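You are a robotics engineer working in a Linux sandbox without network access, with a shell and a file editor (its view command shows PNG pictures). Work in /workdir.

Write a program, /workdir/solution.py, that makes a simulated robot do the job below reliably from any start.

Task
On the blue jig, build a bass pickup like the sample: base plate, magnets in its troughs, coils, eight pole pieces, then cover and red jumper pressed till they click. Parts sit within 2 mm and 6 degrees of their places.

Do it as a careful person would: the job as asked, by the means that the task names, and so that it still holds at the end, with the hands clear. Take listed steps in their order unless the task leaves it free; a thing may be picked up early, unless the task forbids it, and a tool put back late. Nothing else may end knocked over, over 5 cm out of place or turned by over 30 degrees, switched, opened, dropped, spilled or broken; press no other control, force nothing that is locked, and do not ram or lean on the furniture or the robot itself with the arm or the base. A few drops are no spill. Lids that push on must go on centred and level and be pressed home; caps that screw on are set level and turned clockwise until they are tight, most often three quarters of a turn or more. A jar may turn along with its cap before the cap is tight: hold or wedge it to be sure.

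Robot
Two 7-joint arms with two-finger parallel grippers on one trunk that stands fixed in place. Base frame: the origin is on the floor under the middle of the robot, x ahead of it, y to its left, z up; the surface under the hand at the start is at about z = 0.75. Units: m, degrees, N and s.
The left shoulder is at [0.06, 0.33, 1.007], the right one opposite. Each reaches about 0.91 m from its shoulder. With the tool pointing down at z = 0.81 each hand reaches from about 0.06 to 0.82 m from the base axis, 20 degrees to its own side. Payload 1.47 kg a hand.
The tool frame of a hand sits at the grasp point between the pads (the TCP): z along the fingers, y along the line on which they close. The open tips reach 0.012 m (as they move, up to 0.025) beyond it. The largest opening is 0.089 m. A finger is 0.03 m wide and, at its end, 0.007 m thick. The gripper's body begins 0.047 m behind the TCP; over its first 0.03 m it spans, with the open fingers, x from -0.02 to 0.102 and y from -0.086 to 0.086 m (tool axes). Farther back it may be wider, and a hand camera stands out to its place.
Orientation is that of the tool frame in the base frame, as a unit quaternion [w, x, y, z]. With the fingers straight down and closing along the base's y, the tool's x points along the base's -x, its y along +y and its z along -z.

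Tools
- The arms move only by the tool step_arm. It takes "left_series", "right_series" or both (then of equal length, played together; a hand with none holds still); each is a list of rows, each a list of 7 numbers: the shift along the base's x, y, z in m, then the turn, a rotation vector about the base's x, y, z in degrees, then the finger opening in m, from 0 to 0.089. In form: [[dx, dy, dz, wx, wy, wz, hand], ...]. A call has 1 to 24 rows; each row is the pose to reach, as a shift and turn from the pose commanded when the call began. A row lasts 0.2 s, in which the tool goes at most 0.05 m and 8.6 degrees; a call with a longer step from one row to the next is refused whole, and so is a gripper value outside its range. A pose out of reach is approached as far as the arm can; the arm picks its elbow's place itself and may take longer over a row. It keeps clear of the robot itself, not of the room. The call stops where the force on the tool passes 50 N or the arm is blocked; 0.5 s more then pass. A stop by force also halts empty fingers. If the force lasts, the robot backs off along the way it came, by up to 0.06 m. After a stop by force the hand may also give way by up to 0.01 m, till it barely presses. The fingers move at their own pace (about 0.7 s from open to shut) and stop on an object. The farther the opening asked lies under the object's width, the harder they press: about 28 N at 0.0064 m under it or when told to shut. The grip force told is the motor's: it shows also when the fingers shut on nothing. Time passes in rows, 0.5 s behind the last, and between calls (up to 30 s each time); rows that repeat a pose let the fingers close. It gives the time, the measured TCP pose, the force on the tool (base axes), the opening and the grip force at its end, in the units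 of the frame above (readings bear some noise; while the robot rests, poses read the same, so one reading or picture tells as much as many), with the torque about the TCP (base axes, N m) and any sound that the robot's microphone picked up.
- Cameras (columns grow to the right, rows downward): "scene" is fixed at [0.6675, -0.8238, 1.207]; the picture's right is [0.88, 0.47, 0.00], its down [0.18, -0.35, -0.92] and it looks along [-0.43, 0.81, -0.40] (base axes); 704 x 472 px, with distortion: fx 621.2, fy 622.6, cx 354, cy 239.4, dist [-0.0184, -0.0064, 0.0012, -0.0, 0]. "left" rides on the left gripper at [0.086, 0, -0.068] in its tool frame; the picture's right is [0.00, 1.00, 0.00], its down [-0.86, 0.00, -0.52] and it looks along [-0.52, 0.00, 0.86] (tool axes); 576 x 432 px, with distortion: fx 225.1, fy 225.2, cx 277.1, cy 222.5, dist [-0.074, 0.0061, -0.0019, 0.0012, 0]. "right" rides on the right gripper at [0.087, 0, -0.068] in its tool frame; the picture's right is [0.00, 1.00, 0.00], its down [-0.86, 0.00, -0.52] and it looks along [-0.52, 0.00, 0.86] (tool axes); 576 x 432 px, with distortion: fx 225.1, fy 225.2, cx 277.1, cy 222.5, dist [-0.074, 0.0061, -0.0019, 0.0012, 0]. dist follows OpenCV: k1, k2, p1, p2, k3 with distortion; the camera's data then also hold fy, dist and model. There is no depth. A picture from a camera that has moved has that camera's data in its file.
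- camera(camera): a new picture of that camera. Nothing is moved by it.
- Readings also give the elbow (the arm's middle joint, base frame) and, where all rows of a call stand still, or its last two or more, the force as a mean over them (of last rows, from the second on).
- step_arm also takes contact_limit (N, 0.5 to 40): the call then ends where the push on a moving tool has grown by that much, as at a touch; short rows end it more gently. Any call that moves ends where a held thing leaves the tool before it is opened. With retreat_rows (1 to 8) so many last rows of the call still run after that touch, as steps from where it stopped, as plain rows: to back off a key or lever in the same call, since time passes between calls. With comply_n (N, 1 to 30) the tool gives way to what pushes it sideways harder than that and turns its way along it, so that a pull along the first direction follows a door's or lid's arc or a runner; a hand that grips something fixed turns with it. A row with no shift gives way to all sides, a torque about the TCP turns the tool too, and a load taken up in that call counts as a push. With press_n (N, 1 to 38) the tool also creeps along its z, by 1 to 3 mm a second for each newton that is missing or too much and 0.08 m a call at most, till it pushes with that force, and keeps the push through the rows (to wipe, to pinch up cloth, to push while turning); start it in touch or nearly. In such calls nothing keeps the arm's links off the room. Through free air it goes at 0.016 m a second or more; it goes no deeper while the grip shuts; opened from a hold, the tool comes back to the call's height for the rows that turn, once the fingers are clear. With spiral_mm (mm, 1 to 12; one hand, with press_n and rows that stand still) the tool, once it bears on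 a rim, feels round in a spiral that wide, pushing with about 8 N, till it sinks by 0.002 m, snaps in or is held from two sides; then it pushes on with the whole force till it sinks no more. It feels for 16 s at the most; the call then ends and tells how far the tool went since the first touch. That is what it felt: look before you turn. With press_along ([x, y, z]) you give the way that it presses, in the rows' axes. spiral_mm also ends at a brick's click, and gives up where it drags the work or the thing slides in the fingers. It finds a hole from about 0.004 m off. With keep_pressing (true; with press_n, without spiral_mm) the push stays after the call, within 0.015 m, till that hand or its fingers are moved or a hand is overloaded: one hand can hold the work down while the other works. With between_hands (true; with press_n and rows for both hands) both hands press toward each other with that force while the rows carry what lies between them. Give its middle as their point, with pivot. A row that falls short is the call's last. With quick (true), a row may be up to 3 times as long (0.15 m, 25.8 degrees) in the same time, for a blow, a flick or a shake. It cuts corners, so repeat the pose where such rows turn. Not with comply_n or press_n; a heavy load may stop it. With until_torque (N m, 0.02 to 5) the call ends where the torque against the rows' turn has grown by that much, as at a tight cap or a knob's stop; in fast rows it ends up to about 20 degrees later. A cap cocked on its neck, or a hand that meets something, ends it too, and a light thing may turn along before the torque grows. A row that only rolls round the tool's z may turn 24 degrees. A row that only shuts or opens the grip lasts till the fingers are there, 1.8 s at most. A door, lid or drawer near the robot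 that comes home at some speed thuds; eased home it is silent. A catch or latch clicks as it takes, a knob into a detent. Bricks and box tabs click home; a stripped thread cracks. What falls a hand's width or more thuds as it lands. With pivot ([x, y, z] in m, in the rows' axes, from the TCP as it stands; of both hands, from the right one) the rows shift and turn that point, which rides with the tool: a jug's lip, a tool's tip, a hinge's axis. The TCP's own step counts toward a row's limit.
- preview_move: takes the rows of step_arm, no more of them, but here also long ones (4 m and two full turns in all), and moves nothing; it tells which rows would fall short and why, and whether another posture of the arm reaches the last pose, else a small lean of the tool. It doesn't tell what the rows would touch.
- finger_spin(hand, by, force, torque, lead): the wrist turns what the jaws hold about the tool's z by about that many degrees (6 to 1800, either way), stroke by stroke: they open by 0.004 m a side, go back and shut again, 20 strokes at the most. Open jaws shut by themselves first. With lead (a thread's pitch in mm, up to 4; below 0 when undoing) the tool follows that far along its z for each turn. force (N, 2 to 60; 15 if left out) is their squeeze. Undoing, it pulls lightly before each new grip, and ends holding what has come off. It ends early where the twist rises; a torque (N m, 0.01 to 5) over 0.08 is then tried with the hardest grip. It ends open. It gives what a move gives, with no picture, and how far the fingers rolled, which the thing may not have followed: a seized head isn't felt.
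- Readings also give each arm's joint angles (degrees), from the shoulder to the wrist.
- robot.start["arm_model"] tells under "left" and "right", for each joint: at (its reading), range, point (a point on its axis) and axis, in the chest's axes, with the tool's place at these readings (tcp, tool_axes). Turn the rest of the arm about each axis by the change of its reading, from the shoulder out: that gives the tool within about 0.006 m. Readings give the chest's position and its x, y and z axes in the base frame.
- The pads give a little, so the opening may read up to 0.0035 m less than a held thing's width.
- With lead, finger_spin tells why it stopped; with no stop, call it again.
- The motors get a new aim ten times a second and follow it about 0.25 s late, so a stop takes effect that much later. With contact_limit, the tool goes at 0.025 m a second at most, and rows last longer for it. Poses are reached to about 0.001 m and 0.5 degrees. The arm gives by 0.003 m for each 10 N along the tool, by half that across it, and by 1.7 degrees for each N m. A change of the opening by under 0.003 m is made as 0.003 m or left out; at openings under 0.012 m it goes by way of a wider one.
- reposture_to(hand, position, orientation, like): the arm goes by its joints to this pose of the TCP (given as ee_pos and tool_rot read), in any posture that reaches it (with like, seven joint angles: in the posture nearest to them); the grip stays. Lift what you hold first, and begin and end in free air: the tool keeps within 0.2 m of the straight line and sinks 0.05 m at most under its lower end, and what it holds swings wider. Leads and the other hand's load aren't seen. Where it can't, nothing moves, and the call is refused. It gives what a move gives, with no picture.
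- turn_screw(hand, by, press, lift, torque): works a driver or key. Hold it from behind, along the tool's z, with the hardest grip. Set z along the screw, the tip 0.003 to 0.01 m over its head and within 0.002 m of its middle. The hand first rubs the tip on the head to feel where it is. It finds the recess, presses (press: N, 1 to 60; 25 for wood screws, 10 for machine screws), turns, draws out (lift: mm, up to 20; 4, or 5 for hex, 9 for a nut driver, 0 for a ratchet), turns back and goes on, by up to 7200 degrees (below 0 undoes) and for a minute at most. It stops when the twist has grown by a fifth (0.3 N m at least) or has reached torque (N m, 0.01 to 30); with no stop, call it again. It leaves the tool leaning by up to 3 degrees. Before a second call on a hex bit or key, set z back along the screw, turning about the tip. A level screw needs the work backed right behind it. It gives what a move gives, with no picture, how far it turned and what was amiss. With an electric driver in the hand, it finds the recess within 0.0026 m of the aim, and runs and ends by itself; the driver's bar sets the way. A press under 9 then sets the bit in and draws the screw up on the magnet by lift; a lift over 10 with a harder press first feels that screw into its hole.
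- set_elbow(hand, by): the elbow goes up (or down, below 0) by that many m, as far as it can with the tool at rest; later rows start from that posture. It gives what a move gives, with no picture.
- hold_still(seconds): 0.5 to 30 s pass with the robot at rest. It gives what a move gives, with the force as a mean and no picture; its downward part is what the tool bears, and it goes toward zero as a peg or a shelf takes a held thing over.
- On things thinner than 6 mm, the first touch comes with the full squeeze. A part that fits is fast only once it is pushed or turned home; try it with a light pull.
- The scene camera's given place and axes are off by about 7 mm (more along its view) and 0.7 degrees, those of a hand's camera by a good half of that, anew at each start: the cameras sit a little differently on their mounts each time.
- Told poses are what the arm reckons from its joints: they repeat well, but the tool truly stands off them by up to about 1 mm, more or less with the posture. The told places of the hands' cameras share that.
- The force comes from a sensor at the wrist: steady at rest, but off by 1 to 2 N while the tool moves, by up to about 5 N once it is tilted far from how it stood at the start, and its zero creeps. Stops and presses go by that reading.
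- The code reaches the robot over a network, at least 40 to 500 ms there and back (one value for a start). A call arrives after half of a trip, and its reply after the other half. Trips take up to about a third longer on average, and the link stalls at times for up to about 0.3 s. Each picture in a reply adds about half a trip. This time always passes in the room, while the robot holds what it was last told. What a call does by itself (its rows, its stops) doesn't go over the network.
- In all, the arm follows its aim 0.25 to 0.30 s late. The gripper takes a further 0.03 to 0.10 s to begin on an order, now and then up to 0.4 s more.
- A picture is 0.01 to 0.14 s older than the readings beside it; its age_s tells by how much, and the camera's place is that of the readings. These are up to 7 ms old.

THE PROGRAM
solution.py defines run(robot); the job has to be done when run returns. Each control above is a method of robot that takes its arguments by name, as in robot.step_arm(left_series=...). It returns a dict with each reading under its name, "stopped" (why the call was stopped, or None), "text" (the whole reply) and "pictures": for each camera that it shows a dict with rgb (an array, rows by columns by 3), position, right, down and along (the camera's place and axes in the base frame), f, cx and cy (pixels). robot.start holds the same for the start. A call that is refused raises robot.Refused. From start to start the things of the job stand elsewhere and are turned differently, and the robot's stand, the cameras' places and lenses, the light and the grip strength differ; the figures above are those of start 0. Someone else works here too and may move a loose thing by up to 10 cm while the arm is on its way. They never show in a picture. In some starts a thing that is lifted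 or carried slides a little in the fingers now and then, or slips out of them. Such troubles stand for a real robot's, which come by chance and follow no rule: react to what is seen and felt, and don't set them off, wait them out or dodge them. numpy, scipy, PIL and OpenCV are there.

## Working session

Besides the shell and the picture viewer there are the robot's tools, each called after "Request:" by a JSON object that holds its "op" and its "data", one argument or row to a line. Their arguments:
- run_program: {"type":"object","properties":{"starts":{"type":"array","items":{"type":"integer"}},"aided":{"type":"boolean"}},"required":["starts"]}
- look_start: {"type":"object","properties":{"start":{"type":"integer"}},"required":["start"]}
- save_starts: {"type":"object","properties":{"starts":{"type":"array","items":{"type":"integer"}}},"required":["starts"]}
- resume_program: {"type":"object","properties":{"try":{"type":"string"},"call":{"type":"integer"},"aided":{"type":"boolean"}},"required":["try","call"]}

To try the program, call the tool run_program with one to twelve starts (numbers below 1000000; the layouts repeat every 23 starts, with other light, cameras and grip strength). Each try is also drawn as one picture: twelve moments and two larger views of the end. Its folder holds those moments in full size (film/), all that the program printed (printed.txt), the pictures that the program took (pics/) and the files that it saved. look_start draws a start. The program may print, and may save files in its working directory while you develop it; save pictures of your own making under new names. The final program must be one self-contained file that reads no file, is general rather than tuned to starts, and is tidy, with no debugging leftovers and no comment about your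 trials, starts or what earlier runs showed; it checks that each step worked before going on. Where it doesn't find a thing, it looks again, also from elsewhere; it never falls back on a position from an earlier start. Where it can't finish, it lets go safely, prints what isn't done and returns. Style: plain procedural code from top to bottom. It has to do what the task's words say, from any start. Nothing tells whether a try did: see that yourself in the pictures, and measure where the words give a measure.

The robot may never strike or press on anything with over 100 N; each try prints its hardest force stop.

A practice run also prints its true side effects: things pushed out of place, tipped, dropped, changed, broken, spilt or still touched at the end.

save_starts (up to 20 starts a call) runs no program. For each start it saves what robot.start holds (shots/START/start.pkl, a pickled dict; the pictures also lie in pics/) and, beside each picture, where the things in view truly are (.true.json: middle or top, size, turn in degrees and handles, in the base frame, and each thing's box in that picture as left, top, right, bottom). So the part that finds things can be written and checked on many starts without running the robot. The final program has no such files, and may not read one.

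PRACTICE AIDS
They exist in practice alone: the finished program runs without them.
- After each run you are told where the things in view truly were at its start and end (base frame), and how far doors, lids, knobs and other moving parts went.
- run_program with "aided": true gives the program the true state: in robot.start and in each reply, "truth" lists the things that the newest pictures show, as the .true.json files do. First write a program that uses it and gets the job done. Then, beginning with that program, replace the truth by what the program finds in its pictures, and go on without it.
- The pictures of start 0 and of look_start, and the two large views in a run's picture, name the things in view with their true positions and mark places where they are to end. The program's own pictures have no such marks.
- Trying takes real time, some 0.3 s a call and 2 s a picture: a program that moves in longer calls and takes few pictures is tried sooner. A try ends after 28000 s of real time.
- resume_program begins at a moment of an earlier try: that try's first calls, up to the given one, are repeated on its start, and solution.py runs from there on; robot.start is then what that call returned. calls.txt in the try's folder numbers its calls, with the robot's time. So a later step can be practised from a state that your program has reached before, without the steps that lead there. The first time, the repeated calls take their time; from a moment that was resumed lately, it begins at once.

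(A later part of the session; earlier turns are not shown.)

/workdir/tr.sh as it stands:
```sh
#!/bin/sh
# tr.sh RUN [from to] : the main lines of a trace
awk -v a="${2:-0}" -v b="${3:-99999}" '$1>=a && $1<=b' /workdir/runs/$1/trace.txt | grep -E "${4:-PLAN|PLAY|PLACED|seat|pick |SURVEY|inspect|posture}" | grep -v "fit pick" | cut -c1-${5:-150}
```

```bash
cd /workdir && cat src/f_plan.py src/d_bench.py
```

```text
# ---------------------------------------------------------------- choosing grips
# A plan holds a hand, the tool's pose on the part at the pick (`take`) and once the fingers have shut (`grip`),
# the fingers' opening, and the tool's pose for setting the part down (`put`), or None if it goes on the jig.
# A plan with a `drag` draws the part along by that much, with the shut fingers on its top.

HOUSING_CORNERS = (0.101, 0.05, -0.068), (0.02, 0.075, -0.047), (-0.027, 0.075, -0.045), (-0.066, 0.055, -0.097), (-0.135, 0.05, -0.207)
HOUSING = np.array([[x, y, z] for start, end in zip(HOUSING_CORNERS, HOUSING_CORNERS[1:])
                    for x, half, z in np.linspace(start, end, 6) for y in np.linspace(-half, half, 11)])


def grip_on(part, yaw, tilt, floor, inset=None, offset=0.0):
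    """The tool in a part's frame. The pads' lowest corner is `floor` above its underside and `inset` off the middle
    of the grip, which lies `offset` toward the camera."""
    depth, slope = part["size"][2] - floor, np.tan(np.radians(max(abs(tilt), 1)))
    if inset is None:
        inset = min(depth * (1 / slope - slope) / 3, 0.015)
    side = 1 if tilt >= 0 else -1
    corner = apply(frame(yaw=yaw), [offset - side * inset, 0, floor])
    return hand_frame(corner, yaw, tilt) @ frame(side * 0.015, 0, -tip_length(part["size"][int(yaw % 180 == 0)] - 0.002))


def clash(tool, width, gap, ground=TABLE):
    """How many points of the hand would be inside things that stand higher than the ground under the part.
    Those of its housing count threefold."""
    across = np.arange(width / 2 + 0.002, gap / 2 + 0.0105, 0.002)
    fingers = np.meshgrid(np.linspace(-0.017, 0.017, 10), np.r_[across, -across],
                          tip_length(width) - np.array([0, 0.005, 0.01, 0.016, 0.024, 0.034]))
    points = apply(tool, np.vstack([HOUSING, np.reshape(fingers, (3, -1)).T]))
    heights = heights_at(points)
    inside = (heights > ground - TABLE + 0.004) & (heights + MM > points[:, 2] - TABLE)
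    return float(inside.sum() + 2 * inside[:len(HOUSING)].sum())


def hindrance(plan, pose):
    """The cost of what stands in the way of a pick, and of its having failed before."""
    tool = pose @ plan["take"]
    failed = sum(hand == plan["hand"] and apart(tool, other) < 0.012 and norm(turn_between(tool, other)) < 10
                 for hand, other in state["failed"])
    return clash(tool, plan["width"], plan["gap"], pose[2, 3]) * (1 + 4 * len(state["failed"])) + 25 * failed


def opening_for(width, skew=0.0):
    skew = np.radians(abs(skew))
    return min((width + 0.03 * np.sin(skew)) / np.cos(skew) + 0.009 + 0.01 * skew, OPEN)


def awkwardness(hand, tool):
    """A small cost for poses near the limits of the arm, or None beyond them."""
    span, roll = posture(hand, tool)
    if not (0.2 < span < FULL_STRETCH - 0.003 and roll > 4):
        return None
    return max(span - 0.625, 0) * 400 + max(40 - roll, 0) / 5


def spins(part):
    """The turns that leave a part the same."""
    return range(0, 360, 15) if part["round"] else (0,) if part is PLATE or part is LYING_JUMPER else (0, 180)


def final_grips(job, latitude=25):
    """The grips with which a hand can bring a part to its place, as (cost, hand, grip), cheapest first."""
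    part, grips = job["part"], []
    for hand in HANDS:
        for yaw in (0, 180):
            for tilt in (0, 8, -8, 12, -12, 17, -17):
                grip = grip_on(part, yaw, tilt, job["floor"], offset=-job["offset"] if yaw else job["offset"])
                cost = awkwardness(hand, state["jig"][hand] @ job["place"] @ grip)
                if cost is not None:
                    grips.append((cost + abs(tilt) ** 1.5, hand, grip))
    grips.sort(key=lambda entry: entry[0])
    return [(cost - grips[0][0], hand, grip) for cost, hand, grip in grips if cost < grips[0][0] + latitude]


def crowding(pose, halves):
    """How many points of an area round a pose are taken up by things that stand higher than it."""
    return int(np.sum(heights_at(plan_grid(pose, *halves, 0.004)) > pose[2, 3] - TABLE + 0.004))


def ways_out(part, pose):
    """Shifts that bring a part to bare table, as (cost, shift), cheapest first."""
    halves, ways = part["size"][:2] / 2, []
    for way in range(0, 360, 30):
        direction, blocked = (level(pose) @ frame(yaw=way))[:3, 0], 0
        repeats = sum(direction @ unit(earlier) > 0.8 for earlier in state["drags"])
        for distance in np.arange(0.01, 0.085, 0.01):
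            blocked = max(blocked, crowding(shifted(level(pose, pose[2, 3]), direction * distance), halves - 0.002))
            if distance > 0.015:
                end = shifted(level(pose), direction * distance)
                cost = 2 * blocked + crowding(end, halves + [0.004, 0.014]) / 2 + 250 * distance + 150 * apart(end, state["bench"])
                ways.append((cost + 40 * repeats, direction * distance))
    return sorted(ways, key=lambda entry: entry[0])


def drags(part, pose):
    """Plans that draw a part out of a tight or a leaning place, as (cost, plan), cheapest first."""
    top, ways, plans = apply(pose, [0, 0, part["size"][2]]), ways_out(part, pose)[:30], []
    for hand, yaw, tilt in itertools.product(HANDS, range(0, 360, 30), (0, 20, 34, 48)):
        tool = hand_frame(top, heading(pose[:3, 0]) + yaw, tilt) @ frame(0.015 * (tilt > 0), 0, -tip_length(0))
        plan = {"hand": hand, "take": inverse(pose) @ tool, "width": 0.0, "gap": 0.0}
        strain = awkwardness(hand, tool)
        for cost, shift in ways if strain is not None else ():
            if awkwardness(hand, shifted(tool, shift - UP * (pose[2, 3] - TABLE))) is not None:
                blocked = hindrance(plan, pose) + clash(shifted(tool, shift), 0.0, 0.0, pose[2, 3])
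                plans.append((cost + strain + blocked + tilt / 2 + 5 * (yaw % 180 > 0), {**plan, "drag": shift}))
                break
    return [] if is_small(part) else sorted(plans, key=lambda entry: entry[0])


def next_steps(job, part, pose):
    """Picks that lead straight on, to the jig or to the part's right side; as (cost, plan), cheapest first."""
    width, plans = part["size"][1], []
    grips = [(0, hand, grip_on(part, 180, *part["righting"][0])) for hand in HANDS] if part["righting"] else job["grips"]
    for cost, hand, grip in grips:
        for spin in spins(part):
            take = frame(yaw=spin) @ grip
            strain = awkwardness(hand, pose @ take)
            if strain is not None:
                plan = {"hand": hand, "take": take, "grip": grip, "width": width, "gap": opening_for(width), "put": None}
                plans.append((cost + strain + hindrance(plan, pose) + 3 * (hand != state["busy"]), plan))
    return sorted(plans, key=lambda entry: entry[0])


def fetching_grips(part):
    """Grips that merely move a part, as (cost, take, grip, width, opening).

    The hand leans for reach, comes askew so that the part turns as the fingers shut, holds it by a mere end,
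    or takes the plate by a pin.
    """
    floor = 0.004 if part["round"] else 0.0 if part is PLATE else 0.001
    skews = range(0, 180, 15) if part["round"] else range(-48, 49, 12) if not is_small(part) and part["size"][1] < 0.03 else (-12, 0, 12)
    for tilt in (0, 10, 20, 27, 34, 41, 48, 54, -10, -20, -30):
        for yaw in (0, 180) if part["round"] or part["size"][0] > 0.08 else (0, 90, 180, 270):
            width, span = part["size"][[1, 0] if yaw % 180 == 0 else [0, 1]]
            offsets = [0.0] + [0.015, 0.03] * int(span > 0.05) + [span / 2 + 0.006] * int(tilt == 0 and span < 0.095)
            for offset in {sign * offset for offset in offsets for sign in (-1, 1)}:
                grip = grip_on(part, yaw, tilt, floor, offset=offset)
                pivot = frame(yaw=yaw) @ frame(offset * (span > 0.05))
                for skew in skews if width < 0.06 else (0,):
                    askew = 0 if part["round"] else abs(skew)
                    cost = abs(tilt) / 2 + (askew + abs(offset) / MM / 2) * (3 if part is PLATE else 1) + 10 * (width > 0.06)
                    take = pivot @ frame(yaw=skew) @ inverse(pivot) @ grip
                    yield cost, take, grip, width, opening_for(width, askew)
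                    if askew == 0:
                        yield cost + 10, take, grip, width, max(width + 0.004, NARROW)
        for x, y in COIL_PINS if part is PLATE and tilt >= 0 else ():
            for yaw in (50, 70, 90, 110, 130, 230, 250, 270, 290, 310):
                grip = frame(x - np.sign(x) * MM, y) @ grip_on(PIN, yaw, tilt, 0.0052)
                yield 50 + tilt / 2 + abs(yaw % 180 - 90) / 2, grip, grip, 0.0024, NARROW


def fetches(part, pose):
    """The picks in reach that merely move a part, as (cost, plan), cheapest first."""
    plans = [(cost + strain, {"hand": hand, "take": take, "grip": grip, "width": width, "gap": gap})
             for cost, take, grip, width, gap in fetching_grips(part) for hand in HANDS
             if (strain := awkwardness(hand, pose @ take)) is not None]
    plans = sorted(plans, key=lambda entry: entry[0])[:600]
    return sorted([(cost + hindrance(plan, pose), plan) for cost, plan in plans], key=lambda entry: entry[0])


def free_spots(part, near):
    """Level poses where a part has bare table around it, the handiest first. The plate may also lie across the jig."""
    half = part["size"][:2] / 2 + (0.02 if is_small(part) else 0.009)
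    room = np.vstack([plan_grid(frame(), *halves, 0.006).reshape(-1, 3) for halves in (half, (0.02, part["size"][1] / 2 + 0.016))])
    table = plan_grid(state["bench"], 0.48, 0.16, 0.016).reshape(-1, 3)
    areas = [(table[heights_at(table) == 0], range(0, 180, 15), 0.004)]
    if part is PLATE:
        areas.append((plan_grid(state["bench"] @ frame(z=JIG_TOP), 0.008, 0.016, 0.008).reshape(-1, 3), (75, 90, 105), 0.016))
    spots = []
    for places, yaws, ground in areas:
        for yaw in np.add(yaws, heading(state["bench"][:3, 0])):
            blocked = np.sum(heights_at(places[:, None] + apply(frame(yaw=yaw), room)) > ground, 1)
            costs = norm(places - near) * 50 + norm(places - state["bench"][:3, 3]) * 50 + blocked * 20
            spots += [(cost, place, yaw + turn) for cost, place in zip(costs[blocked < 2], places[blocked < 2]) for turn in (0, 180)]
    return [frame(*place, yaw=yaw) for _, place, yaw in sorted(spots, key=lambda entry: entry[0])[:4000]]


def tipping_put(part, plan, spot):
    """The tool's pose for letting a part go over a spot so that it tips onto its next side."""
    _, tilt, roll = part["righting"]
    put = hand_frame([0, 0, 0], heading(spot[:3, 0]), tilt) @ frame(roll=roll)
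    held = put @ inverse(plan["grip"])
    middle = body(part, held)[0][:3, 3]
    bottom = min(middle[2] - np.abs(held[2, :3]) @ part["size"] / 2, lowest(put, plan["width"]))
    return shifted(put, spot[:3, 3] - [*middle[:2], bottom])


def best_put(job, part, plan, start, spots):
    """The cheapest way to set down what a plan holds so that the work can go on, as (cost, tool pose)."""
    hand, options = plan["hand"], []
    for rank, spot in enumerate(spots):
        put = tipping_put(part, plan, spot) if "tips" in plan else spot @ plan["grip"]
        strain = awkwardness(hand, put)
        if strain is None or clash(put, plan["width"], plan["gap"], spot[2, 3]) > 2:
            continue
        following = next_steps(job, job["part"] if "tips" in plan else part, spot)
        if following:
            options.append((strain + following[0][0] + rank / 40 + norm(turn_between(start, put)) / 20, put))
        if len(options) > (6 if is_small(job["part"]) and (part["round"] or "tips" in plan) else 40):
            break
    return min(options, key=lambda entry: entry[0]) if options else None


def moves(job, part, pose):
    """The best few plans that take a part in the fingers, as (cost, plan), cheapest first."""
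    onward = next_steps(job, part, pose)
    if part["righting"]:
        choices, picks = [], [(cost, {**plan, "tips": True}) for cost, plan in onward[:2]]
    elif onward and onward[0][0] < 35:
        return onward[:1]
    else:
        choices, picks = onward[:1], []
    spots, tried = free_spots(job["part"], pose[:3, 3]), []
    for cost, plan in sorted(picks + [(cost + 30, plan) for cost, plan in fetches(part, pose)], key=lambda entry: entry[0]):
        if len(tried) > 8 or any(total < cost for total, _ in choices):
            break
        if "tips" in plan or not any(hand == plan["hand"] and np.allclose(grip[:3, :3], plan["grip"][:3, :3]) for hand, grip in tried):
            tried += [(plan["hand"], plan["grip"])] * ("tips" not in plan)
            found = best_put(job, part, plan, pose @ plan["take"], spots)
            if found is not None:
                choices.append((cost + found[0] / 2, {**plan, "put": found[1]}))
    return sorted(choices, key=lambda entry: entry[0])


def choose(job, part, pose, sure):
    """The best plan for a loose part, or None. Slanting grips on the jig are allowed only where nothing else will do."""
    if (not sure or misses_at(pose) > 1) and (plans := drags(part, pose)):
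        return plans[0][1]
    for latitude in (25, np.inf):
        job["grips"] = final_grips(job, latitude)
        if choices := moves(job, part, pose):
            break
    if not choices or (misses_at(pose) and hindrance(choices[0][1], pose) > 60):
        choices += [(cost + 70, plan) for cost, plan in drags(part, pose)[:1]]
    return min(choices, key=lambda entry: entry[0])[1] if choices else None


def next_move(job, hints):
    """Finds a loose part for a job and plans its next move. Returns its kind, its pose and the plan, or None."""
    for point in spots_to_try(job["kinds"], hints):
        found = inspect(job["kinds"], point)
        if found and (plan := choose(job, *found)):
            return found[0], found[1], plan
    return None


# ---------------------------------------------------------------- the jig and the bench around it

JIG_TOP = 16 * MM
WOOD_COLOUR = np.array([130.0, 80.0, 62.0])
BENCH = (0.62, 0.32)
WORK_AREA = (0.49, 0.205)
CELL = 0.002
CLUTTER = 0.02


def find_jig():
    """Looks down from high up. The jig's x axis is made to point to the robot's right."""
    for forward, outward in ((0.42, -0.06), (0.62, -0.06), (0.42, 0.2), (0.3, -0.06)):
        found = []
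        for hand in HANDS:
            point = state["shoulder"][hand] + [forward, outward if hand == "left" else -outward, 0.04]
            unfold(hand, hand_frame(point, 0, 28))
            view = take_view(hand)
            for score, pose in search(JIG, [view], frame(*camera_pose(view)[:3, 3]), 0.55, 0.55, least=0.3)[:2]:
                pose, share = fit(JIG["outline"], [view], pose, (8, 8, 2, 0.3, 0.3, 5))
                found += [(share * score / norm(pose[:3, 3] - point), pose)] * (share > 0.5)
        if found:
            jig = level(max(found, key=lambda entry: entry[0])[1])
            return jig if jig[1, 0] < 0 else jig @ frame(yaw=180)
    return None


def calibrate(hand, jig):
    """Finds how the camera sits on its hand, from a touch of the jig and views all round it. Returns whether they agree."""
    state["mount"][hand] = np.eye(4)
    top = apply(jig, [0, 0, JIG_TOP])
    over = pointing_at(hand, top, 0.07, spare=0.02)
    views = []
    for roll, along in ((-135, 0), (-45, 0), (-45, 0.06), (45, -0.06), (45, 0), (135, 0)):
        travel(hand, drawn_in(hand, shifted(over @ frame(yaw=roll), jig[:3, 0] * along)), OPEN)
        views.append(take_view(hand))
    around = apply(jig, [[[x, y, 0] for x in np.linspace(-0.16, 0.16, 40)] for y in (-0.09, -0.06, 0.06, 0.09)])
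    wood = np.vstack([sample(view["rgb"], project(view, around))[visible(view, around)] for view in views]).astype(float)
    state["gain"][hand] = (WOOD_COLOUR / np.median(wood[wood[:, 0] > 1.25 * wood[:, 1]], 0)).astype(np.float32)
    height = TABLE
    touch = pointing_at(hand, top, 0.02, spare=0.015)
    if reachable(hand, touch):
        drop = touch[2, 3] - lowest(touch, 0.02)
        touch[2, 3] = top[2] + drop
        travel(hand, shifted(touch, UP * 0.006), 0.02)
        if move(hand, shifted(touch, -UP * 0.006), step=0.001, rest=0, contact_limit=3):
            height = measured(hand)[2, 3] - drop - JIG_TOP
    state["jig"][hand], share = fit(JIG["outline"], views, level(jig, height), (8, 8, 0.02, 0.01, 0.01, 3), (16, 10, 6, 3, 2, 2), mount=True)
    return share > 0.7


def cells(points):
    """Rows and columns of points in the map of heights."""
    local = apply(inverse(state["bench"]), points)[..., :2]
    index = np.round((np.clip(local, np.negative(BENCH), BENCH) + BENCH) / CELL).astype(int)
    return index[..., 1], index[..., 0]


def carve(views, centre, half, without=None):
    """Renews the map of heights round a spot: space is empty where a view looks through it at something lower."""
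    spot = np.round(apply(inverse(state["bench"]), centre)[:2] / CELL) * CELL
    grid = plan_grid(state["bench"] @ frame(*spot), half, half, CELL)
    ceilings = []
    for view in views:
        ceiling = np.full(view["rgb"].shape[:2], CLUTTER, np.float32)
        for shade, height in ((BLUE, JIG_TOP), (TAN, 0.012), (WOOD, 0.0)):
            ceiling[share_of(view, shade) > 0.3] = height
        if without is not None:
            ceiling[silhouette(view, *without)] = 0.0
        ceilings.append(ceiling)
    heights, known = np.zeros(grid.shape[:2]), np.ones(grid.shape[:2], bool)
    for height in np.arange(0.002, CLUTTER, 0.0025):
        looks = [from_above(view, ceiling, grid + UP * height) for view, ceiling in zip(views, ceilings)]
        heights[np.all([(ceiling > height) | (sharpness == 0) for ceiling, sharpness in looks], 0)] = height + 0.001
        known &= np.max([sharpness for _, sharpness in looks], 0) > 8
    for _, pole in search(POLE, views, state["bench"] @ frame(*spot), half + 0.01, half + 0.01, least=0.55):
        if without is None or np.any(np.abs(apply(inverse(without[0]), pole[:3, 3]))[:2] > without[1][:2]):
            heights[norm(grid[..., :2] - pole[:2, 3]) < 0.006] = CLUTTER
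    state["heights"][cells(grid[known])] = heights[known]


def heights_at(points):
    """How high things stand on the table under some points."""
    heights = state["heights"][cells(points)]
    for part, pose, height in state["fixtures"]:
        heights = np.where(beyond(part, apply(inverse(pose), points)) < 0.002, np.maximum(heights, height), heights)
    return heights


def look_down_at(spots, distance):
    """One view of each spot, by the nearer hand."""
    views = []
    for hand in sorted(HANDS, key=lambda hand: hand != state["busy"]):
        for spot in spots:
            if nearer_hand(spot) == hand:
                travel(hand, pointing_at(hand, spot, distance), OPEN)
                views.append(take_view(hand))
    return views


def survey(wide=False):
    """Looks over the bench, for leads on the parts and for the map of heights."""
    alongs, acrosses = (np.arange(0.42, -0.6, -0.14), (-0.13, 0.02, 0.17)) if wide else (np.arange(0.35, -0.5, -0.14), (-0.08, 0.1))
    spots = [apply(state["bench"], [along, across, 0]) for k, along in enumerate(alongs) for across in acrosses[::1 - 2 * (k % 2)]]
    state["survey"], state["tried"] = look_down_at(spots, 0.14), []
    map_bench(spots)


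def map_bench(spots):
    for spot in spots:
        near = sorted(state["survey"], key=lambda view: norm(camera_pose(view)[:3, 3] - spot))
        carve(near[:5], spot, 0.11)
```

```bash
cd /workdir && cat src/a_base.py src/b_cam.py; cat dev.py t_case.py t_views.py
```

```text
"""Builds a bass pickup on the blue jig. Lengths are in metres, angles in degrees."""
import itertools
import math

import cv2
import numpy as np
from scipy.spatial.transform import Rotation

MM = 0.001
UP = np.array([0.0, 0.0, 1.0])
HANDS = ("left", "right")
TABLE = 0.75
OPEN = 0.089
NARROW = 0.0125
FREE_HEIGHT = TABLE + 0.056
LOAD_HEIGHT = TABLE + 0.045
FULL_STRETCH = 0.644
CAMERA_PLACE = np.array([0.086, 0.0, -0.068])
CAMERA_AXIS = np.array([-0.515, 0.0, 0.857])

state = {}


# ---------------------------------------------------------------- frames

def frame(x=0.0, y=0.0, z=0.0, yaw=0.0, pitch=0.0, roll=0.0):
    (cy, sy), (cp, sp), (cr, sr) = ((math.cos(angle), math.sin(angle)) for angle in map(math.radians, (yaw, pitch, roll)))
    return np.array([[cy * cp, cy * sp * sr - sy * cr, cy * sp * cr + sy * sr, x],
                     [sy * cp, sy * sp * sr + cy * cr, sy * sp * cr - cy * sr, y],
                     [-sp, cp * sr, cp * cr, z], [0, 0, 0, 1]])


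def hand_frame(point, yaw, tilt=0.0):
    """Fingers down with the camera toward `yaw`; a positive tilt raises the camera's side."""
    return frame(*point, yaw=yaw, pitch=-tilt, roll=180.0)


def nudge(step):
    """The small motion of a shift and a rotation vector in radians."""
    pose = np.eye(4)
    pose[:3, :3] = cv2.Rodrigues(np.array(step[3:6], float))[0]
    pose[:3, 3] = step[:3]
    return pose


def shifted(pose, shift):
    pose = pose.copy()
    pose[:3, 3] += shift
    return pose


def apply(pose, points):
    return np.asarray(points) @ pose[:3, :3].T + pose[:3, 3]


def inverse(pose):
    return np.linalg.inv(pose)


def norm(vectors):
    return np.linalg.norm(vectors, axis=-1)


def unit(vectors):
    return vectors / np.maximum(norm(vectors), 1e-9)[..., None]


def wrap(angle):
    return (angle + 180.0) % 360.0 - 180.0


def heading(vector):
    return float(np.degrees(np.arctan2(vector[1], vector[0])))


def turn_between(start, end):
    return Rotation.from_matrix(end[:3, :3] @ start[:3, :3].T).as_rotvec(degrees=True)


def apart(one, other):
    """The distance of two poses over the table."""
    return float(norm(one[:2, 3] - other[:2, 3]))


# ---------------------------------------------------------------- the arms

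def tip_length(gap):
    """How far the fingertips stand beyond the TCP; they swing on 55 mm links."""
    return float(np.sqrt(0.055 ** 2 - (gap / 2 - 0.0089) ** 2)) - 0.0294


def lowest(pose, gap):
    """The height of the fingertips' lowest corner."""
    corners = [[x, side * (gap / 2 + 0.007), tip_length(gap)] for x in (-0.015, 0.015) for side in (-1, 1)]
    return float(apply(pose, corners)[:, 2].min())


def raised(pose, height=FREE_HEIGHT):
    """The pose, lifted as far as it takes for the fingertips to pass over everything on the bench."""
    return shifted(pose, UP * max(height - lowest(pose, 0.02), 0))


def posture(hand, pose):
    """The distance from shoulder to wrist at a pose, and the degrees of roll that the last joint has left."""
    centre = (pose[:3, 3] - 0.247 * pose[:3, 2] - state["shoulder"][hand]) @ pose[:3, :3]
    span = math.hypot(math.hypot(centre[0], centre[1]) - 0.076, centre[2])
    return span, 162 - abs(math.degrees(math.atan2(centre[1], centre[0]))) - 36 * abs(pose[2, 0])


def reachable(hand, pose, spare=0.0):
    span, roll = posture(hand, pose)
    return 0.19 < span < FULL_STRETCH - spare and roll > 0


def bearing(hand, point):
    return heading(point[:2] - state["shoulder"][hand][:2])


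def drawn_in(hand, pose):
    """The pose, moved toward the shoulder as far as the arm's length demands."""
    for _ in range(3):
        excess = max(posture(hand, pose)[0] - FULL_STRETCH, 0.0)
        pose = shifted(pose, -excess * np.append(unit(pose[:2, 3] - state["shoulder"][hand][:2]), 0))
    return pose


def measured(hand):
    w, x, y, z = state["reading"][hand + "_tool_rot"]
    pose = frame(*state["reading"][hand + "_ee_pos"])
    pose[:3, :3] = Rotation.from_quat([x, y, z, w]).as_matrix()
    return pose


def finger_gap(hand):
    return state["reading"][hand + "_finger_gap"]


def play(hand, poses, **options):
    """Sends one row per pose. Returns why the arm stopped, or None."""
    for first in range(0, len(poses), 24):
        chunk, start = poses[first:first + 24], state["aim"][hand]
        rows = [[*(pose[:3, 3] - start[:3, 3]).tolist(), *turn_between(start, pose).tolist(),
                 float(state["gap"][hand])] for pose in chunk]
        try:
            reply = state["reading"] = state["robot"].step_arm(**{hand + "_series": rows}, **options)
        except state["robot"].Refused:
            return "refused"
        state["heard"] += " " + str(reply.get("heard", ""))
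        here = measured(hand)
        shift, turn = norm(here[:3, 3] - chunk[-1][:3, 3]), norm(turn_between(here, chunk[-1]))
        state["aim"][hand] = here if reply["stopped"] or shift > 0.0018 or turn > 1.5 else chunk[-1]
        if reply["stopped"] or ((shift > 0.008 or turn > 5) and "press_n" not in options):
            return reply["stopped"] or "fell short"
    return None


def rows_between(hand, start, end, step=0.04):
    """Poses on a straight line, turning the way round that the last joint allows."""
    yaws = [heading(pose[:3, 1]) + 90 for pose in (start, end)]
    bearings = [bearing(hand, pose[:3, 3]) for pose in (start, end)]
    spin = wrap(yaws[1] - bearings[1]) - wrap(yaws[0] - bearings[0]) + wrap(bearings[1] - bearings[0])
    leans = [frame(yaw=-yaw) @ pose for yaw, pose in zip(yaws, (start, end))]
    lean, shift = turn_between(*leans), end[:3, 3] - start[:3, 3]
    count = max(1, int(np.ceil(max(norm(shift) / step, np.hypot(spin, norm(lean)) / 7.2))))
    poses = []
    for part in np.arange(1, count + 1) / count:
        pose = frame(yaw=yaws[0] + spin * part) @ nudge([0, 0, 0, *np.radians(lean * part)]) @ leans[0]
        pose[:3, 3] = start[:3, 3] + shift * part
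        poses.append(pose)
    return poses


def move(hand, end, step=0.04, rest=1, **options):
    return play(hand, rows_between(hand, state["aim"][hand], end, step) + [end] * rest, **options)


def rise(hand, by):
    return move(hand, drawn_in(hand, shifted(state["aim"][hand], UP * by)), step=0.01 if by < 0.04 else 0.03)


def set_fingers(hand, gap):
    state["gap"][hand] = gap
    return play(hand, [state["aim"][hand]] * 3)


def cross(hand, end, gap=None, height=FREE_HEIGHT, step=0.036):
    """Up, across and down to a pose."""
    start = state["aim"][hand]
    over_start, over_end = (drawn_in(hand, raised(pose, height)) for pose in (start, end))
    ascent = rows_between(hand, start, over_start, 0.025) if over_start[2, 3] > start[2, 3] + MM else []
    across = [drawn_in(hand, raised(pose, height)) for pose in rows_between(hand, over_start, over_end, step)]
    descent = rows_between(hand, over_end, end, 0.025) if over_end[2, 3] > end[2, 3] + MM else []
    if gap is not None and abs(gap - state["gap"][hand]) > MM:
        if ascent:
            play(hand, ascent)
        ascent, state["gap"][hand] = [], gap
        across += [across[-1]] * max(0, 4 - len(across))
    return play(hand, ascent + across + descent + [(across + descent)[-1]] * 2)


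def carry(hand, end, below):
    """Takes a load, which hangs `below` the fingertips, to a pose: slowly and no higher than need be."""
    return cross(hand, drawn_in(hand, end), height=LOAD_HEIGHT + below, step=0.012)


def twisted(hand):
    """Whether the arm has drifted into a posture that leaves its joints little room."""
    angles = state["reading"][hand + "_joint angles"]
    return max(abs(angles[0] + bearing(hand, measured(hand)[:3, 3])), abs(angles[2])) > 75 or abs(angles[4]) > 95


def unfold(hand, pose):
    """Takes the arm to a pose by its joints, with the elbow up, or else on a straight line."""
    x, y, z, w = Rotation.from_matrix(pose[:3, :3]).as_quat()
    try:
        state["reading"] = state["robot"].reposture_to(
            hand=hand, position=pose[:3, 3].tolist(), orientation=[w, x, y, z], like=[0, -10, 0, 110, 0, 70, 0])
        state["aim"][hand] = measured(hand)
    except state["robot"].Refused:
        cross(hand, pose)


def untwist(hand):
    """Brings an empty hand high up before its shoulder and gives the arm its plain posture there."""
    ready = hand_frame(state["shoulder"][hand] + [0.45, 0, -0.02], 0)
    rise(hand, ready[2, 3] - state["aim"][hand][2, 3])
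    cross(hand, ready)
    unfold(hand, ready)


def travel(hand, end, gap):
    """Takes an empty hand to a pose, with the other hand out of the way. Returns why the arm stopped, or None."""
    other = HANDS[hand == "left"]
    if state["busy"] == other:
        park(other)
    state["busy"] = hand
    if twisted(hand):
        untwist(hand)
    stopped = cross(hand, end, gap)
    if stopped and twisted(hand):
        untwist(hand)
        stopped = cross(hand, end, gap)
    return stopped


def park(hand):
    state["busy"] = hand
    point = state["shoulder"][hand] + [0.27, 0.2 if hand == "left" else -0.2, -0.02]
    travel(hand, hand_frame(point, bearing(hand, point)), None)
    state["busy"] = None


def pointing_at(hand, point, distance, spare=0.01):
    """The most upright pose in reach whose fingers point at a spot from a distance."""
    for tilt in range(0, 56, 5):
        pose = hand_frame(point, bearing(hand, point), tilt) @ frame(z=-distance)
        if reachable(hand, pose, spare):
            return pose
    return drawn_in(hand, hand_frame(point, bearing(hand, point), 45) @ frame(z=-distance))


def nearer_hand(point):
    return min(HANDS, key=lambda hand: norm(point[:2] - state["shoulder"][hand][:2]))


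# ---------------------------------------------------------------- pictures

def take_view(hand):
    picture = state["robot"].camera(camera=hand)["pictures"][hand]
    return make_view(hand, picture, measured(hand), finger_gap(hand))


def make_view(hand, picture, tool, gap):
    told = frame(*picture["position"])
    told[:3, :3] = Rotation.from_matrix(np.array([picture[k] for k in ("right", "down", "along")]).T).as_matrix()
    return {"hand": hand, "rgb": picture["rgb"], "told": told, "tool": tool, "gap": gap,
            "focus": np.array([picture["f"], picture["fy"]]), "centre": np.array([picture["cx"], picture["cy"]]),
            "dist": picture["dist"], "blockers": hand_boxes(tool, gap)}


def camera_pose(view):
    return view["told"] @ state["mount"][view["hand"]]


def colours(view):
    return view["rgb"].astype(np.float32) * state["gain"][view["hand"]]


def share_of(view, *shades):
    """How well each pixel fits a shade: bounds on log red/green, log green/blue and brightness."""
    red, green, blue = cv2.split(cv2.log(colours(view) + 8))
    traits, best = (red - green, green - blue, (red + green + blue) / 3), 0
    for reddish, greenish, bright in shades:
        bounds = (reddish, greenish, np.log(np.add(bright, 8)).tolist())
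        margins = [np.minimum(trait - low, high - trait) for trait, (low, high) in zip(traits, bounds)]
        best = np.maximum(best, np.clip(np.minimum.reduce(margins) / 0.08 + 0.5, 0, 1))
    return best


def project(view, points, camera=None):
    local = apply(inverse(camera_pose(view) if camera is None else camera), points)
    depth = np.maximum(local[..., 2], MM)
    x, y = np.clip(local[..., 0] / depth, -3, 3), np.clip(local[..., 1] / depth, -3, 3)
    k1, k2, p1, p2 = view["dist"][:4]
    square = x * x + y * y
    radial = 1 + square * (k1 + k2 * square)
    bent = np.stack([x * radial + 2 * p1 * x * y + p2 * (square + 2 * x * x),
                     y * radial + 2 * p2 * x * y + p1 * (square + 2 * y * y)], -1)
    return bent * view["focus"] + view["centre"]


def sample(image, pixels):
    pixels = pixels.astype(np.float32)
    return cv2.remap(image, pixels[..., 0], pixels[..., 1], cv2.INTER_LINEAR, borderMode=cv2.BORDER_REPLICATE)


def hand_boxes(tool, gap):
    """Boxes (pose, half sizes) round the fingers and their links."""
    tip, boxes = tip_length(gap), []
    for side in (-1, 1):
        boxes.append((tool @ frame(0, side * (gap / 2 + 0.005), tip - 0.029), np.array([0.017, 0.006, 0.031])))
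        boxes.append((tool @ frame(0, side * (gap / 2 + 0.01), tip - 0.046), np.array([0.02, 0.011, 0.026])))
        boxes.append((tool @ frame(0, side * (gap / 4 + 0.043), tip - 0.075), np.array([0.022, 0.043 - gap / 4, 0.027])))
    return boxes


def visible(view, points, blockers=()):
    """Which points lie in the picture with no box between them and the camera."""
    pixels, eye = project(view, points), camera_pose(view)[:3, 3]
    seen = (pixels.min(-1) > 3) & (pixels[..., 0] < view["rgb"].shape[1] - 4) & (pixels[..., 1] < 395)
    for pose, half in [*view["blockers"], *blockers]:
        origin = apply(inverse(pose), eye)
        way = (points - eye) @ pose[:3, :3] + 1e-12
        one, other = (-half - origin) / way, (half - origin) / way
        enter, leave = np.minimum(one, other).max(-1), np.maximum(one, other).min(-1)
        seen &= ~((enter < leave) & (enter < 1) & (leave > 0))
    return seen


def silhouette(view, pose, half):
    """The mask of the pixels that a box covers."""
    corners = apply(pose, np.reshape(np.meshgrid(*np.outer(half, [-1, 1])), (3, -1)).T)
    mask = np.zeros(view["rgb"].shape[:2], np.uint8)
    return cv2.fillConvexPoly(mask, cv2.convexHull(project(view, corners).round().astype(np.int32)), 1) > 0


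def plan_grid(centre, half_length, half_width, cell):
    """Points in the plane of a pose; columns run along its x, rows along its y."""
    x, y = np.meshgrid(*(np.arange(-round(half / cell), round(half / cell) + 1) * cell for half in (half_length, half_width)))
    return apply(centre, np.stack([x, y, 0 * x], -1))


def from_above(view, image, grid):
    """An image's values on a grid of points, and how sharply the view shows each of them (0 if not at all)."""
    coarse, size = grid[::3, ::3], grid.shape[1::-1]
    rays = camera_pose(view)[:3, 3] - coarse
    sharpness = visible(view, coarse) * rays[..., 2] / norm(rays) ** 3
    sharpness = cv2.resize(cv2.erode(sharpness, np.ones((2, 2))), None, fx=3, fy=3, interpolation=cv2.INTER_NEAREST)
    return sample(image, project(view, grid)), sharpness[:size[1], :size[0]]


def mean_at(views, points, picture):
    """The mean of `picture(view)` at those of the points that the views show."""
    values = np.concatenate([sample(picture(view), project(view, points)[None])[0][visible(view, points)] for view in views])
    return float(values.mean()) if len(values) else 0.0


# ---------------------------------------------------------------- fitting a part's edges to pictures
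# An outline has one row per edge point: its place, the edge's direction, the way out of the part, the normals of
# the two faces that meet there, and the mix of red, green, blue and colourfulness that falls on the way out.
# A point counts in a picture where just one of its two faces is turned to the camera.

def edge(start, end, outward, one, other, mix):
< truncated lines 374-415 >
..., directions, outline[:, 15:]])


def find_edges(view, image, outline, pose, window, blockers):
    """For each visible outline point, the strongest fall of colour across it within `window` pixels."""
    placed = carried(pose, outline)
    one, other = (np.sum(placed[:, k:k + 3] * (camera_pose(view)[:3, 3] - placed[:, :3]), -1) > 0 for k in (9, 12))
    keep = (one != other) & visible(view, placed[:, :3], blockers)
    if not keep.any():
        return None
    placed = placed[keep]
    pixels = project(view, placed[:, :3])
    along, out = (project(view, placed[:, :3] + 1e-4 * placed[:, k:k + 3]) - pixels for k in (3, 6))
    along = unit(along)
    across = along[:, ::-1] * [1, -1]
    across *= np.sign(np.sum(across * out, -1) + 1e-12)[:, None]
    offsets = np.arange(-window - 1.5, window + 1.6, 0.5)
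    lines = pixels[:, None] + offsets[None, :, None] * across[:, None]
    profile = sum(sample(image, lines + k * along[:, None]) for k in (-1, 0, 1)) / 3
    profile = np.einsum("nkc,nc->nk", profile, placed[:, 15:])
    fall = profile[:, :-4] - profile[:, 4:]
    offsets = offsets[2:-2]
    best = 1 + np.argmax((fall * (1 - 0.4 * (offsets / (window + 0.5)) ** 2))[:, 1:-1], 1)
    before, peak, after = (fall[np.arange(len(best)), best + k] for k in (-1, 0, 1))
    shift = offsets[best] + np.clip(0.25 * (after - before) / np.maximum(2 * peak - before - after, 1e-3), -0.5, 0.5)
    return outline[keep, :3], pixels + shift[:, None] * across, across, np.clip((peak - 5) / 15, 0, 1)


def fit(outline, views, pose, leeway, windows=(6, 3, 2, 2), blockers=(), mount=False):
    """Moves a pose, and with `mount` the camera on its hand too, until the outline lies on the edges.

    `leeway` is the expected error of the six freedoms (mm and degrees, in the part's axes).
    Returns the pose and the share of the visible points that lie on an edge.
    """
    hand = views[0]["hand"]
    images = [np.dstack([rgb, np.abs(rgb[..., 0] - rgb[..., 2])]) for rgb in map(colours, views)]
    leeway = np.r_[leeway, [4, 4, 4, 0.6, 0.6, 0.6] if mount else []]
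    spread = leeway * np.resize(np.repeat([MM, np.pi / 180], 3), len(leeway))
    start, start_mount, step = pose, state["mount"][hand], np.zeros(len(spread))

    def misses(step, edges):
        offset = start_mount @ nudge(step[6:] * spread[6:]) if mount else None
        return np.concatenate([
            np.sum((project(view, apply(start @ nudge(step * spread), points),
                            view["told"] @ offset if mount else None) - found) * across, -1)
            for view, points, found, across, _ in edges])

    for window in windows:
        edges = [(view, *found) for view, image in zip(views, images)
                 if (found := find_edges(view, image, outline, pose, window, blockers))]
        if not edges:
            return start, 0.0
        strength = np.concatenate([found[4] for found in edges])
        miss = misses(step, edges)
        slopes = np.stack([(misses(step + 0.01 * axis, edges) - miss) / 0.01 for axis in np.eye(len(step))], -1)
        change = np.zeros(len(step))
        for scale in (window, window / 2, window / 4, window / 4):
            weight = strength / (1 + ((miss + slopes @ change) / scale) ** 2) ** 2
            normal = slopes.T * weight @ slopes + np.eye(len(step))
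            change = -np.linalg.solve(normal, slopes.T * weight @ miss + step)
        step, miss = step + change, miss + slopes @ change
        pose = start @ nudge(step * spread)
        if mount:
            state["mount"][hand] = start_mount @ nudge(step[6:] * spread[6:])
    return pose, float(np.mean((np.abs(miss) < 1.0) & (strength > 0.4)))




import pickle, time, traceback, sys, os
RESUME = None
LOG = {"views": [], "truth": [], "fits": [], "snaps": []}
TRACE = []; CALLS = [0]; SEEN = set()
_run = run
class _Counting:
    def __init__(self, robot): self._robot = robot; self.start = robot.start; self.Refused = robot.Refused
    def __getattr__(self, name):
        inner = getattr(self._robot, name)
        def call(*a, **k):
            CALLS[0] += 1
            return inner(*a, **k)
        return call
def _p(pose, ref=None):
    if pose is None: return "None"
    if ref is not None: pose = inverse(ref) @ pose
    return "[%.1f %.1f %.1f|%.1f %.1f %.1f]" % (*(pose[:3, 3] * 1000), *turn_between(np.eye(4), pose))
def _say(*a): TRACE.append(" ".join(map(str, ("%4.0f v%d" % (state["reading"]["time"], len(LOG["views"]) - 1), *a))))
def take_view(hand):
    reply = state["robot"].camera(camera=hand)
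    view = make_view(hand, reply["pictures"][hand], measured(hand), finger_gap(hand))
    view["n"] = len(LOG["views"]); view["time"] = state["reading"]["time"]; view["tag"] = traceback.extract_stack()[-2].name
    LOG["views"].append(view); LOG["truth"].append(reply.get("truth"))
    return view
def _wrap(name, after):
    inner = globals()[name]
    def outer(*a, **k):
        r = inner(*a, **k)
        after(r, *a, **k)
        return r
    globals()[name] = outer
def _fit(r, outline, views, pose, *a, **k):
    who = traceback.extract_stack()[-3].name
    LOG["fits"].append((who, [v.get("n") for v in views], outline.astype(np.float32), pose, r[0], r[1]))
    if who not in ("refine", "find_jig", "<genexpr>"): _say("  fit", who, len(outline), _p(r[0], pose), "%.2f" % r[1])
def _play(r, hand, poses, **k):
    R = state["reading"]; J = R[hand + "_joint angles"]
    extra = [l for l in R["text"].splitlines() if any(w in l.lower() for w in ("heard", "spiral", "felt", "short", "press")) and not l.startswith("stopped")]
    why = str(r)
    if "as much as was asked" in why: why = "touch"
    if r == "refused": _say("REFUSED")
    if (r and why != "touch") or extra or k.get("press_n", 0) > 24: _say("  PLAY", hand, k or "", why[:90], "at", np.round(measured(hand)[:3, 3] * 1000, 1), "F", np.round(R[hand + "_force"], 1), " / ".join(extra)[:260])
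    key = (str(r)[-30:], tuple(k), bool(extra))
    if key not in SEEN: SEEN.add(key); LOG.setdefault("texts", []).append((list(R), R["text"]))
    LOG.setdefault("joints", []).append((R["time"], hand, J, R[hand + "_ee_pos"]))
def _choose(r, job, part, pose, sure):
    if r is None: return _say("PLAN none")
    if "drag" in r: return _say("PLAN", r["hand"], "drag", "tilt %.0f" % np.degrees(np.arcsin((pose @ r["take"])[2, 0])), np.round(r["drag"] * 1000), "clash", clash(pose @ r["take"], 0, 0, pose[2, 3]))
    _say("PLAN", r["hand"], "direct" if r["put"] is None else "tip" if r.get("tips") else "fetch", "tilt %.0f" % np.degrees(np.arcsin(r["grip"][2, 0])),
         "skew %.0f" % (wrap(2 * (heading(r["take"][:3, 1]) - heading(r["grip"][:3, 1]))) / 2), "pin" * bool(r["width"] < 0.005), "clash", clash(pose @ r["take"], r["width"], r["gap"], pose[2, 3]),
         "" if r["put"] is None else np.round(apply(inverse(state["bench"]), r["put"][:3, 3]) * 1000))
def _name(part): return [k for k, v in PARTS_BY_NAME.items() if v is part][0]
def _plain(): return {k: v for k, v in state.items() if k not in ("robot", "reading", "heard", "survey", "job")}
PARTS_BY_NAME = {k: v for k, v in globals().items() if isinstance(v, dict) and "shades" in v}
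def _snap():
    s = _plain(); s["fixtures"] = [([k for k, v in PARTS_BY_NAME.items() if v is p][0], a, b) for p, a, b in s["fixtures"]]
    LOG["snaps"].append({"call": CALLS[0], "state": pickle.dumps(s), "survey": [v["n"] for v in state["survey"]], "done": [[job["fitted"] for job in jobs] for jobs in STAGES], "reading": {k: v for k, v in state["reading"].items() if k != "pictures"}})
    _say("SNAP", len(LOG["snaps"]) - 1, "call", CALLS[0])
_wrap("fit", _fit); _wrap("play", _play); _wrap("choose", _choose)
_wrap("refine", lambda r, part, views, pose: _say("  refine", part["name"], _p(r[0]), "%.2f" % r[1]))
_wrap("inspect", lambda r, kinds, point, *a: _say("inspect", kinds[0]["name"], np.round(point * 1000), "None" if r is None else _name(r[0]) + " " + _p(r[1]) + " vague" * (not r[2])))
_wrap("survey", lambda r, **k: _say("SURVEY", k))
_wrap("pick", lambda r, plan, part, pose: _say("pick", r is not None, _p(r, plan["grip"]), "gap %.1f" % (finger_gap(plan["hand"]) * 1000), "F", np.round(state["reading"][plan["hand"] + "_force"], 1)))
_wrap("lower", lambda r, hand, height, **k: _say("  lower left %.2f" % (r * 1000), "touch" if state["reading"]["stopped"] else "", "z %.2f" % (measured(hand)[2, 3] * 1000), "F", np.round(state["reading"][hand + "_force"], 1)))
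_wrap("settle", lambda r, hand, goal: _say("  settle", _p(measured(hand), goal)) if norm(measured(hand)[:2, 3] - goal[:2, 3]) > 0.0003 else None)
_wrap("wiggle", lambda r, hand, goal, reach: _say("  wiggle", reach, "z %.2f" % (measured(hand)[2, 3] * 1000), _p(measured(hand), goal)))
_wrap("line_up", lambda r, job, hand, grip: _say("  goal z %.2f" % (r[2, 3] * 1000), _p(r, state["jig"][hand] @ job["place"] @ grip)))
_wrap("untwist", lambda r, hand: _say("UNTWIST", hand, [int(j) for j in [q for q in LOG["joints"] if q[1] == hand][-1][2]], [int(j) for j in state["reading"][hand + "_joint angles"]]))
_wrap("seat", lambda r, *a: _say("seat", r))
_wrap("feel_top", lambda r, hand, part, *a: _say("  FEEL", part["name"], traceback.extract_stack()[-3].name, "%.2f" % (r * 1000)))
_wrap("secure", lambda r, job, hand, grip: _say("PLACED", job["part"]["name"], _p(r, job["place"])))
_wrap("sighted", lambda r, job, views: _say("  sighted", job["part"]["name"], traceback.extract_stack()[-3].name, np.round(job["place"][:2, 3] * 1000), r is not None))
_wrap("drag", lambda r, plan, pose: _say("DRAGGED to", np.round(measured(plan["hand"])[:3, 3] * 1000)))
DROPS = 0.55; RAIN = 0.15
_carry, _true_play = carry, play
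_RNG = [None]; _DROPPED = [0]
def carry(hand, end, below):
    if _RNG[0] is None: _RNG[0] = np.random.default_rng(int(abs(state["bench"][0, 3]) * 1e6) + int(DROPS * 1000))
    name = state["job"]["part"]["name"]
    rain = RAIN and name == "pole piece" and off_jig(end[:3, 3]) < 0
    if _DROPPED[0] or _RNG[0].random() >= (RAIN if rain else DROPS * (0.35 if name == "pole piece" else 1)): return _carry(hand, end, below)
    if rain: end = shifted(end, np.append(_RNG[0].normal(0, 0.005, 2), 0))
    _DROPPED[0] += 1
    def dropping(hand, poses, **k):
        globals()["play"] = _true_play
        n = int(_RNG[0].integers(2, len(poses) if _RNG[0].random() < 0.3 else max(3, min(15, len(poses) - 4))))
        if rain: n = len(poses) - int(_RNG[0].integers(0, 4))
        if _true_play(hand, poses[:max(n - 3, 1)]): return "stopped"
        start, rest = state["aim"][hand], poses[max(n - 3, 1):n + 2]
        rows = [[*(p[:3, 3] - start[:3, 3]).tolist(), *turn_between(start, p).tolist(), 0.0 if i < 2 else min(max(finger_gap(hand) + 0.006, 0.013), OPEN)] for i, p in enumerate(rest + rest[-1:] * 3)]
        state["reading"] = state["robot"].step_arm(**{hand + "_series": rows}); state["aim"][hand] = measured(hand)
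        _say("  OWN DROP row", n, "of", len(poses), "at", np.round(measured(hand)[:3, 3] * 1000, 1))
        set_fingers(hand, 0.0)
        return "dropped"
    globals()["play"] = dropping
    return _carry(hand, end, below)
_fit_one, _fit_all, _prepare = fit_one, fit_all, prepare
SKIP = []; STAGES = []
def fit_one(job, jobs):
    state["job"] = job; _DROPPED[0] = 0
    r = _fit_one(job, jobs)
    del state["job"]
    if r: _snap()
    return r
def fit_all(name, jobs):
    STAGES.append(jobs)
    if SKIP:
        for job, place in zip(jobs, SKIP.pop(0)): note(job, place)
        if SKIP: state["left"].remove(name); return True
    return _fit_all(name, jobs)
def prepare():
    if RESUME is None:
        r = _prepare()
        if r: _snap()
        return r
    return True
def _resume(robot):
    old = pickle.load(open("/workdir/runs/%s/log.pkl" % RESUME[0], "rb")); snap = old["snaps"][RESUME[1]]
    state.update(pickle.loads(snap["state"])); state.update(robot=robot, reading=snap["reading"], heard="", left=["base plate", "magnets", "coils", "pole pieces", "cover", "red jumper"])
    state["fixtures"] = [(PARTS_BY_NAME[p], a, b) for p, a, b in state["fixtures"]][:4]
    state["survey"] = []
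    for n in snap["survey"]:
        v = old["views"][n]; v["rgb"] = cv2.imdecode(v["rgb"], 1); v["n"] = len(LOG["views"])
        LOG["views"].append(v); LOG["truth"].append(old["truth"][n]); state["survey"].append(v)
    SKIP.extend(snap["done"]); CALLS[0] = snap["call"]
def run(robot):
    t0 = time.time(); c0 = time.process_time()
    if RESUME: globals()["begin"] = _resume
    try:
        _run(_Counting(robot))
    except Exception:
        print(traceback.format_exc())
    try:
        LOG["end"] = robot.camera(camera="scene").get("truth")
    except Exception: pass
    LOG["state"] = _plain()
    for v in LOG["views"]: v["rgb"] = cv2.imencode(".png", v["rgb"])[1]
    pickle.dump(LOG, open("log.pkl", "wb"))
    with open("trace.txt", "w") as f: f.write("\n".join(TRACE) + "\n")
    print("real", round(time.time() - t0), "cpu", round(time.process_time() - c0), "views", len(LOG["views"]))
"""t_case.py RUN start:view:kind ... : leads and fits of one inspect"""
from lib import *
import lib, re
KINDS={'base':[PLATE],'magnet':[MAGNET,SIDE_MAGNET,SHADED_MAGNET],'coil':[COIL,SIDE_COIL],'pole':[POLE,LYING_POLE],'cover':[COVER,EMPTY_COVER],'red':[JUMPER,LYING_JUMPER]}
BY={k:v for k,v in vars(lib).items() if isinstance(v,dict) and 'shades' in v}
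def nameof(p): return [k for k,v in BY.items() if v is p][0]
def restore(run,k,n):
    d='runs/%s_start%s'%(run,k); L=load(d); snap=0; point=None
    for l in open(d+'/trace.txt'):
        w=l.split()
        if int(w[1][1:])>n: break
        if w[2]=='SNAP' and int(w[1][1:])<n: snap=int(w[3])
        if w[2]=='inspect': point=np.array(re.search(r'\[(.*?)\]',l).group(1).split(),float)/1000
    S=pickle.loads(L['snaps'][snap]['state']); state.update(S); state['fixtures']=[(BY[p],a,b) for p,a,b in S['fixtures']]; state['missed']=[]; state['failed']=[]; state['tried']=[]; state['lost']=[]; state['drags']=[]
    return L,point
if __name__=='__main__':
  for a in sys.argv[2:]:
    k,n,name=a.split(':'); n=int(n); L,point=restore(sys.argv[1],k,n); views=L['views'][n-1:n+1]; kinds=KINDS[name]
    reach=0.05+kinds[0]['size'][0]
    bases=(0,6,12,17,22,28,36) if beyond(JIG,apply(inverse(state['bench']),point))<0.05 else (0,6,12)
    print(a,np.round(point*1000))
    for score,part,pose in leads(kinds,views,frame(*point),reach,reach,bases)[:3]:
        p,sh=refine(part,views,pose)
        print('   %.2f'%score,nameof(part),np.round(pose[:3,3]*1000),'->',np.round(p[:3,3]*1000),'yaw %.0f slant %.0f share %.2f'%(heading(p[:3,0]),slant(p),sh),credibility(part,views,p,score,sh))
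"""t_views.py RUN start n n n ... : crops round the jig"""
from lib import *
L=load('runs/%s_start%s'%(sys.argv[1],sys.argv[2])); ims=[]
for n in map(int,sys.argv[3:]):
    ims.append(shot(L,n,2.2,apply(state['bench'],[0,0,0.035]),(400,300),fits=False))
while len(ims)%4: ims.append(ims[0]*0)
cv2.imwrite('v/a.png',np.vstack([np.hstack(ims[i:i+4]) for i in range(0,len(ims),4)]))
```

```bash
cd /workdir && python3 t_case.py 032 164:124:coil 164:132:coil; python3 t_views.py 032 164 123 124 131 132; ./tr.sh 032_start164 900 1150 "inspect|PLAN|pick|seat|PLAY|sighted" 150 | head -30
```

```text
164:124:coil [629. -48. 750.]
   0.42 SIDE_COIL [622. -19. 750.] -> [625. -19. 749.] yaw 25 slant 8 share 0.30 0
164:132:coil [629. -48. 750.]
 902 v119 inspect coil [583.  35. 750.] COIL [583.0 35.6 750.7|0.0 0.0 44.7]
 902 v119 PLAN left direct tilt 0 skew 0  clash 0.0 
 914 v120   FEEL coil pick -1.17
 923 v120 pick True [-0.7 0.0 0.1|-0.0 -0.1 0.0] gap 21.1 F [-0.3  0.  -0.7]
 928 v120   PLAY left  stopped in row 23 (left hand): the held thing left the tool; the commanded pose is now the at [628.5 -47.7 830.2] F [-0.3  0.2 
 928 v120 seat False
 934 v122   fit sighted 174 [-1.0 -4.8 0.1|0.4 0.8 -0.3] 0.17
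 934 v122   sighted coil check_for_fallen [ -0. -12.] False
 947 v124 inspect coil [629. -48. 750.] None
 977 v130 inspect coil [ 746. -156.  750.] None
 983 v132 inspect coil [629. -48. 750.] None
1050 v150   PLAY right  fell short at [ 354.3 -240.2  861.5] F [ 0.4 -0.8 -0.5] right hand out of reach, approached as far as the arm can: row 13 (row
1142 v176 inspect coil [631. -17. 750.] None
```

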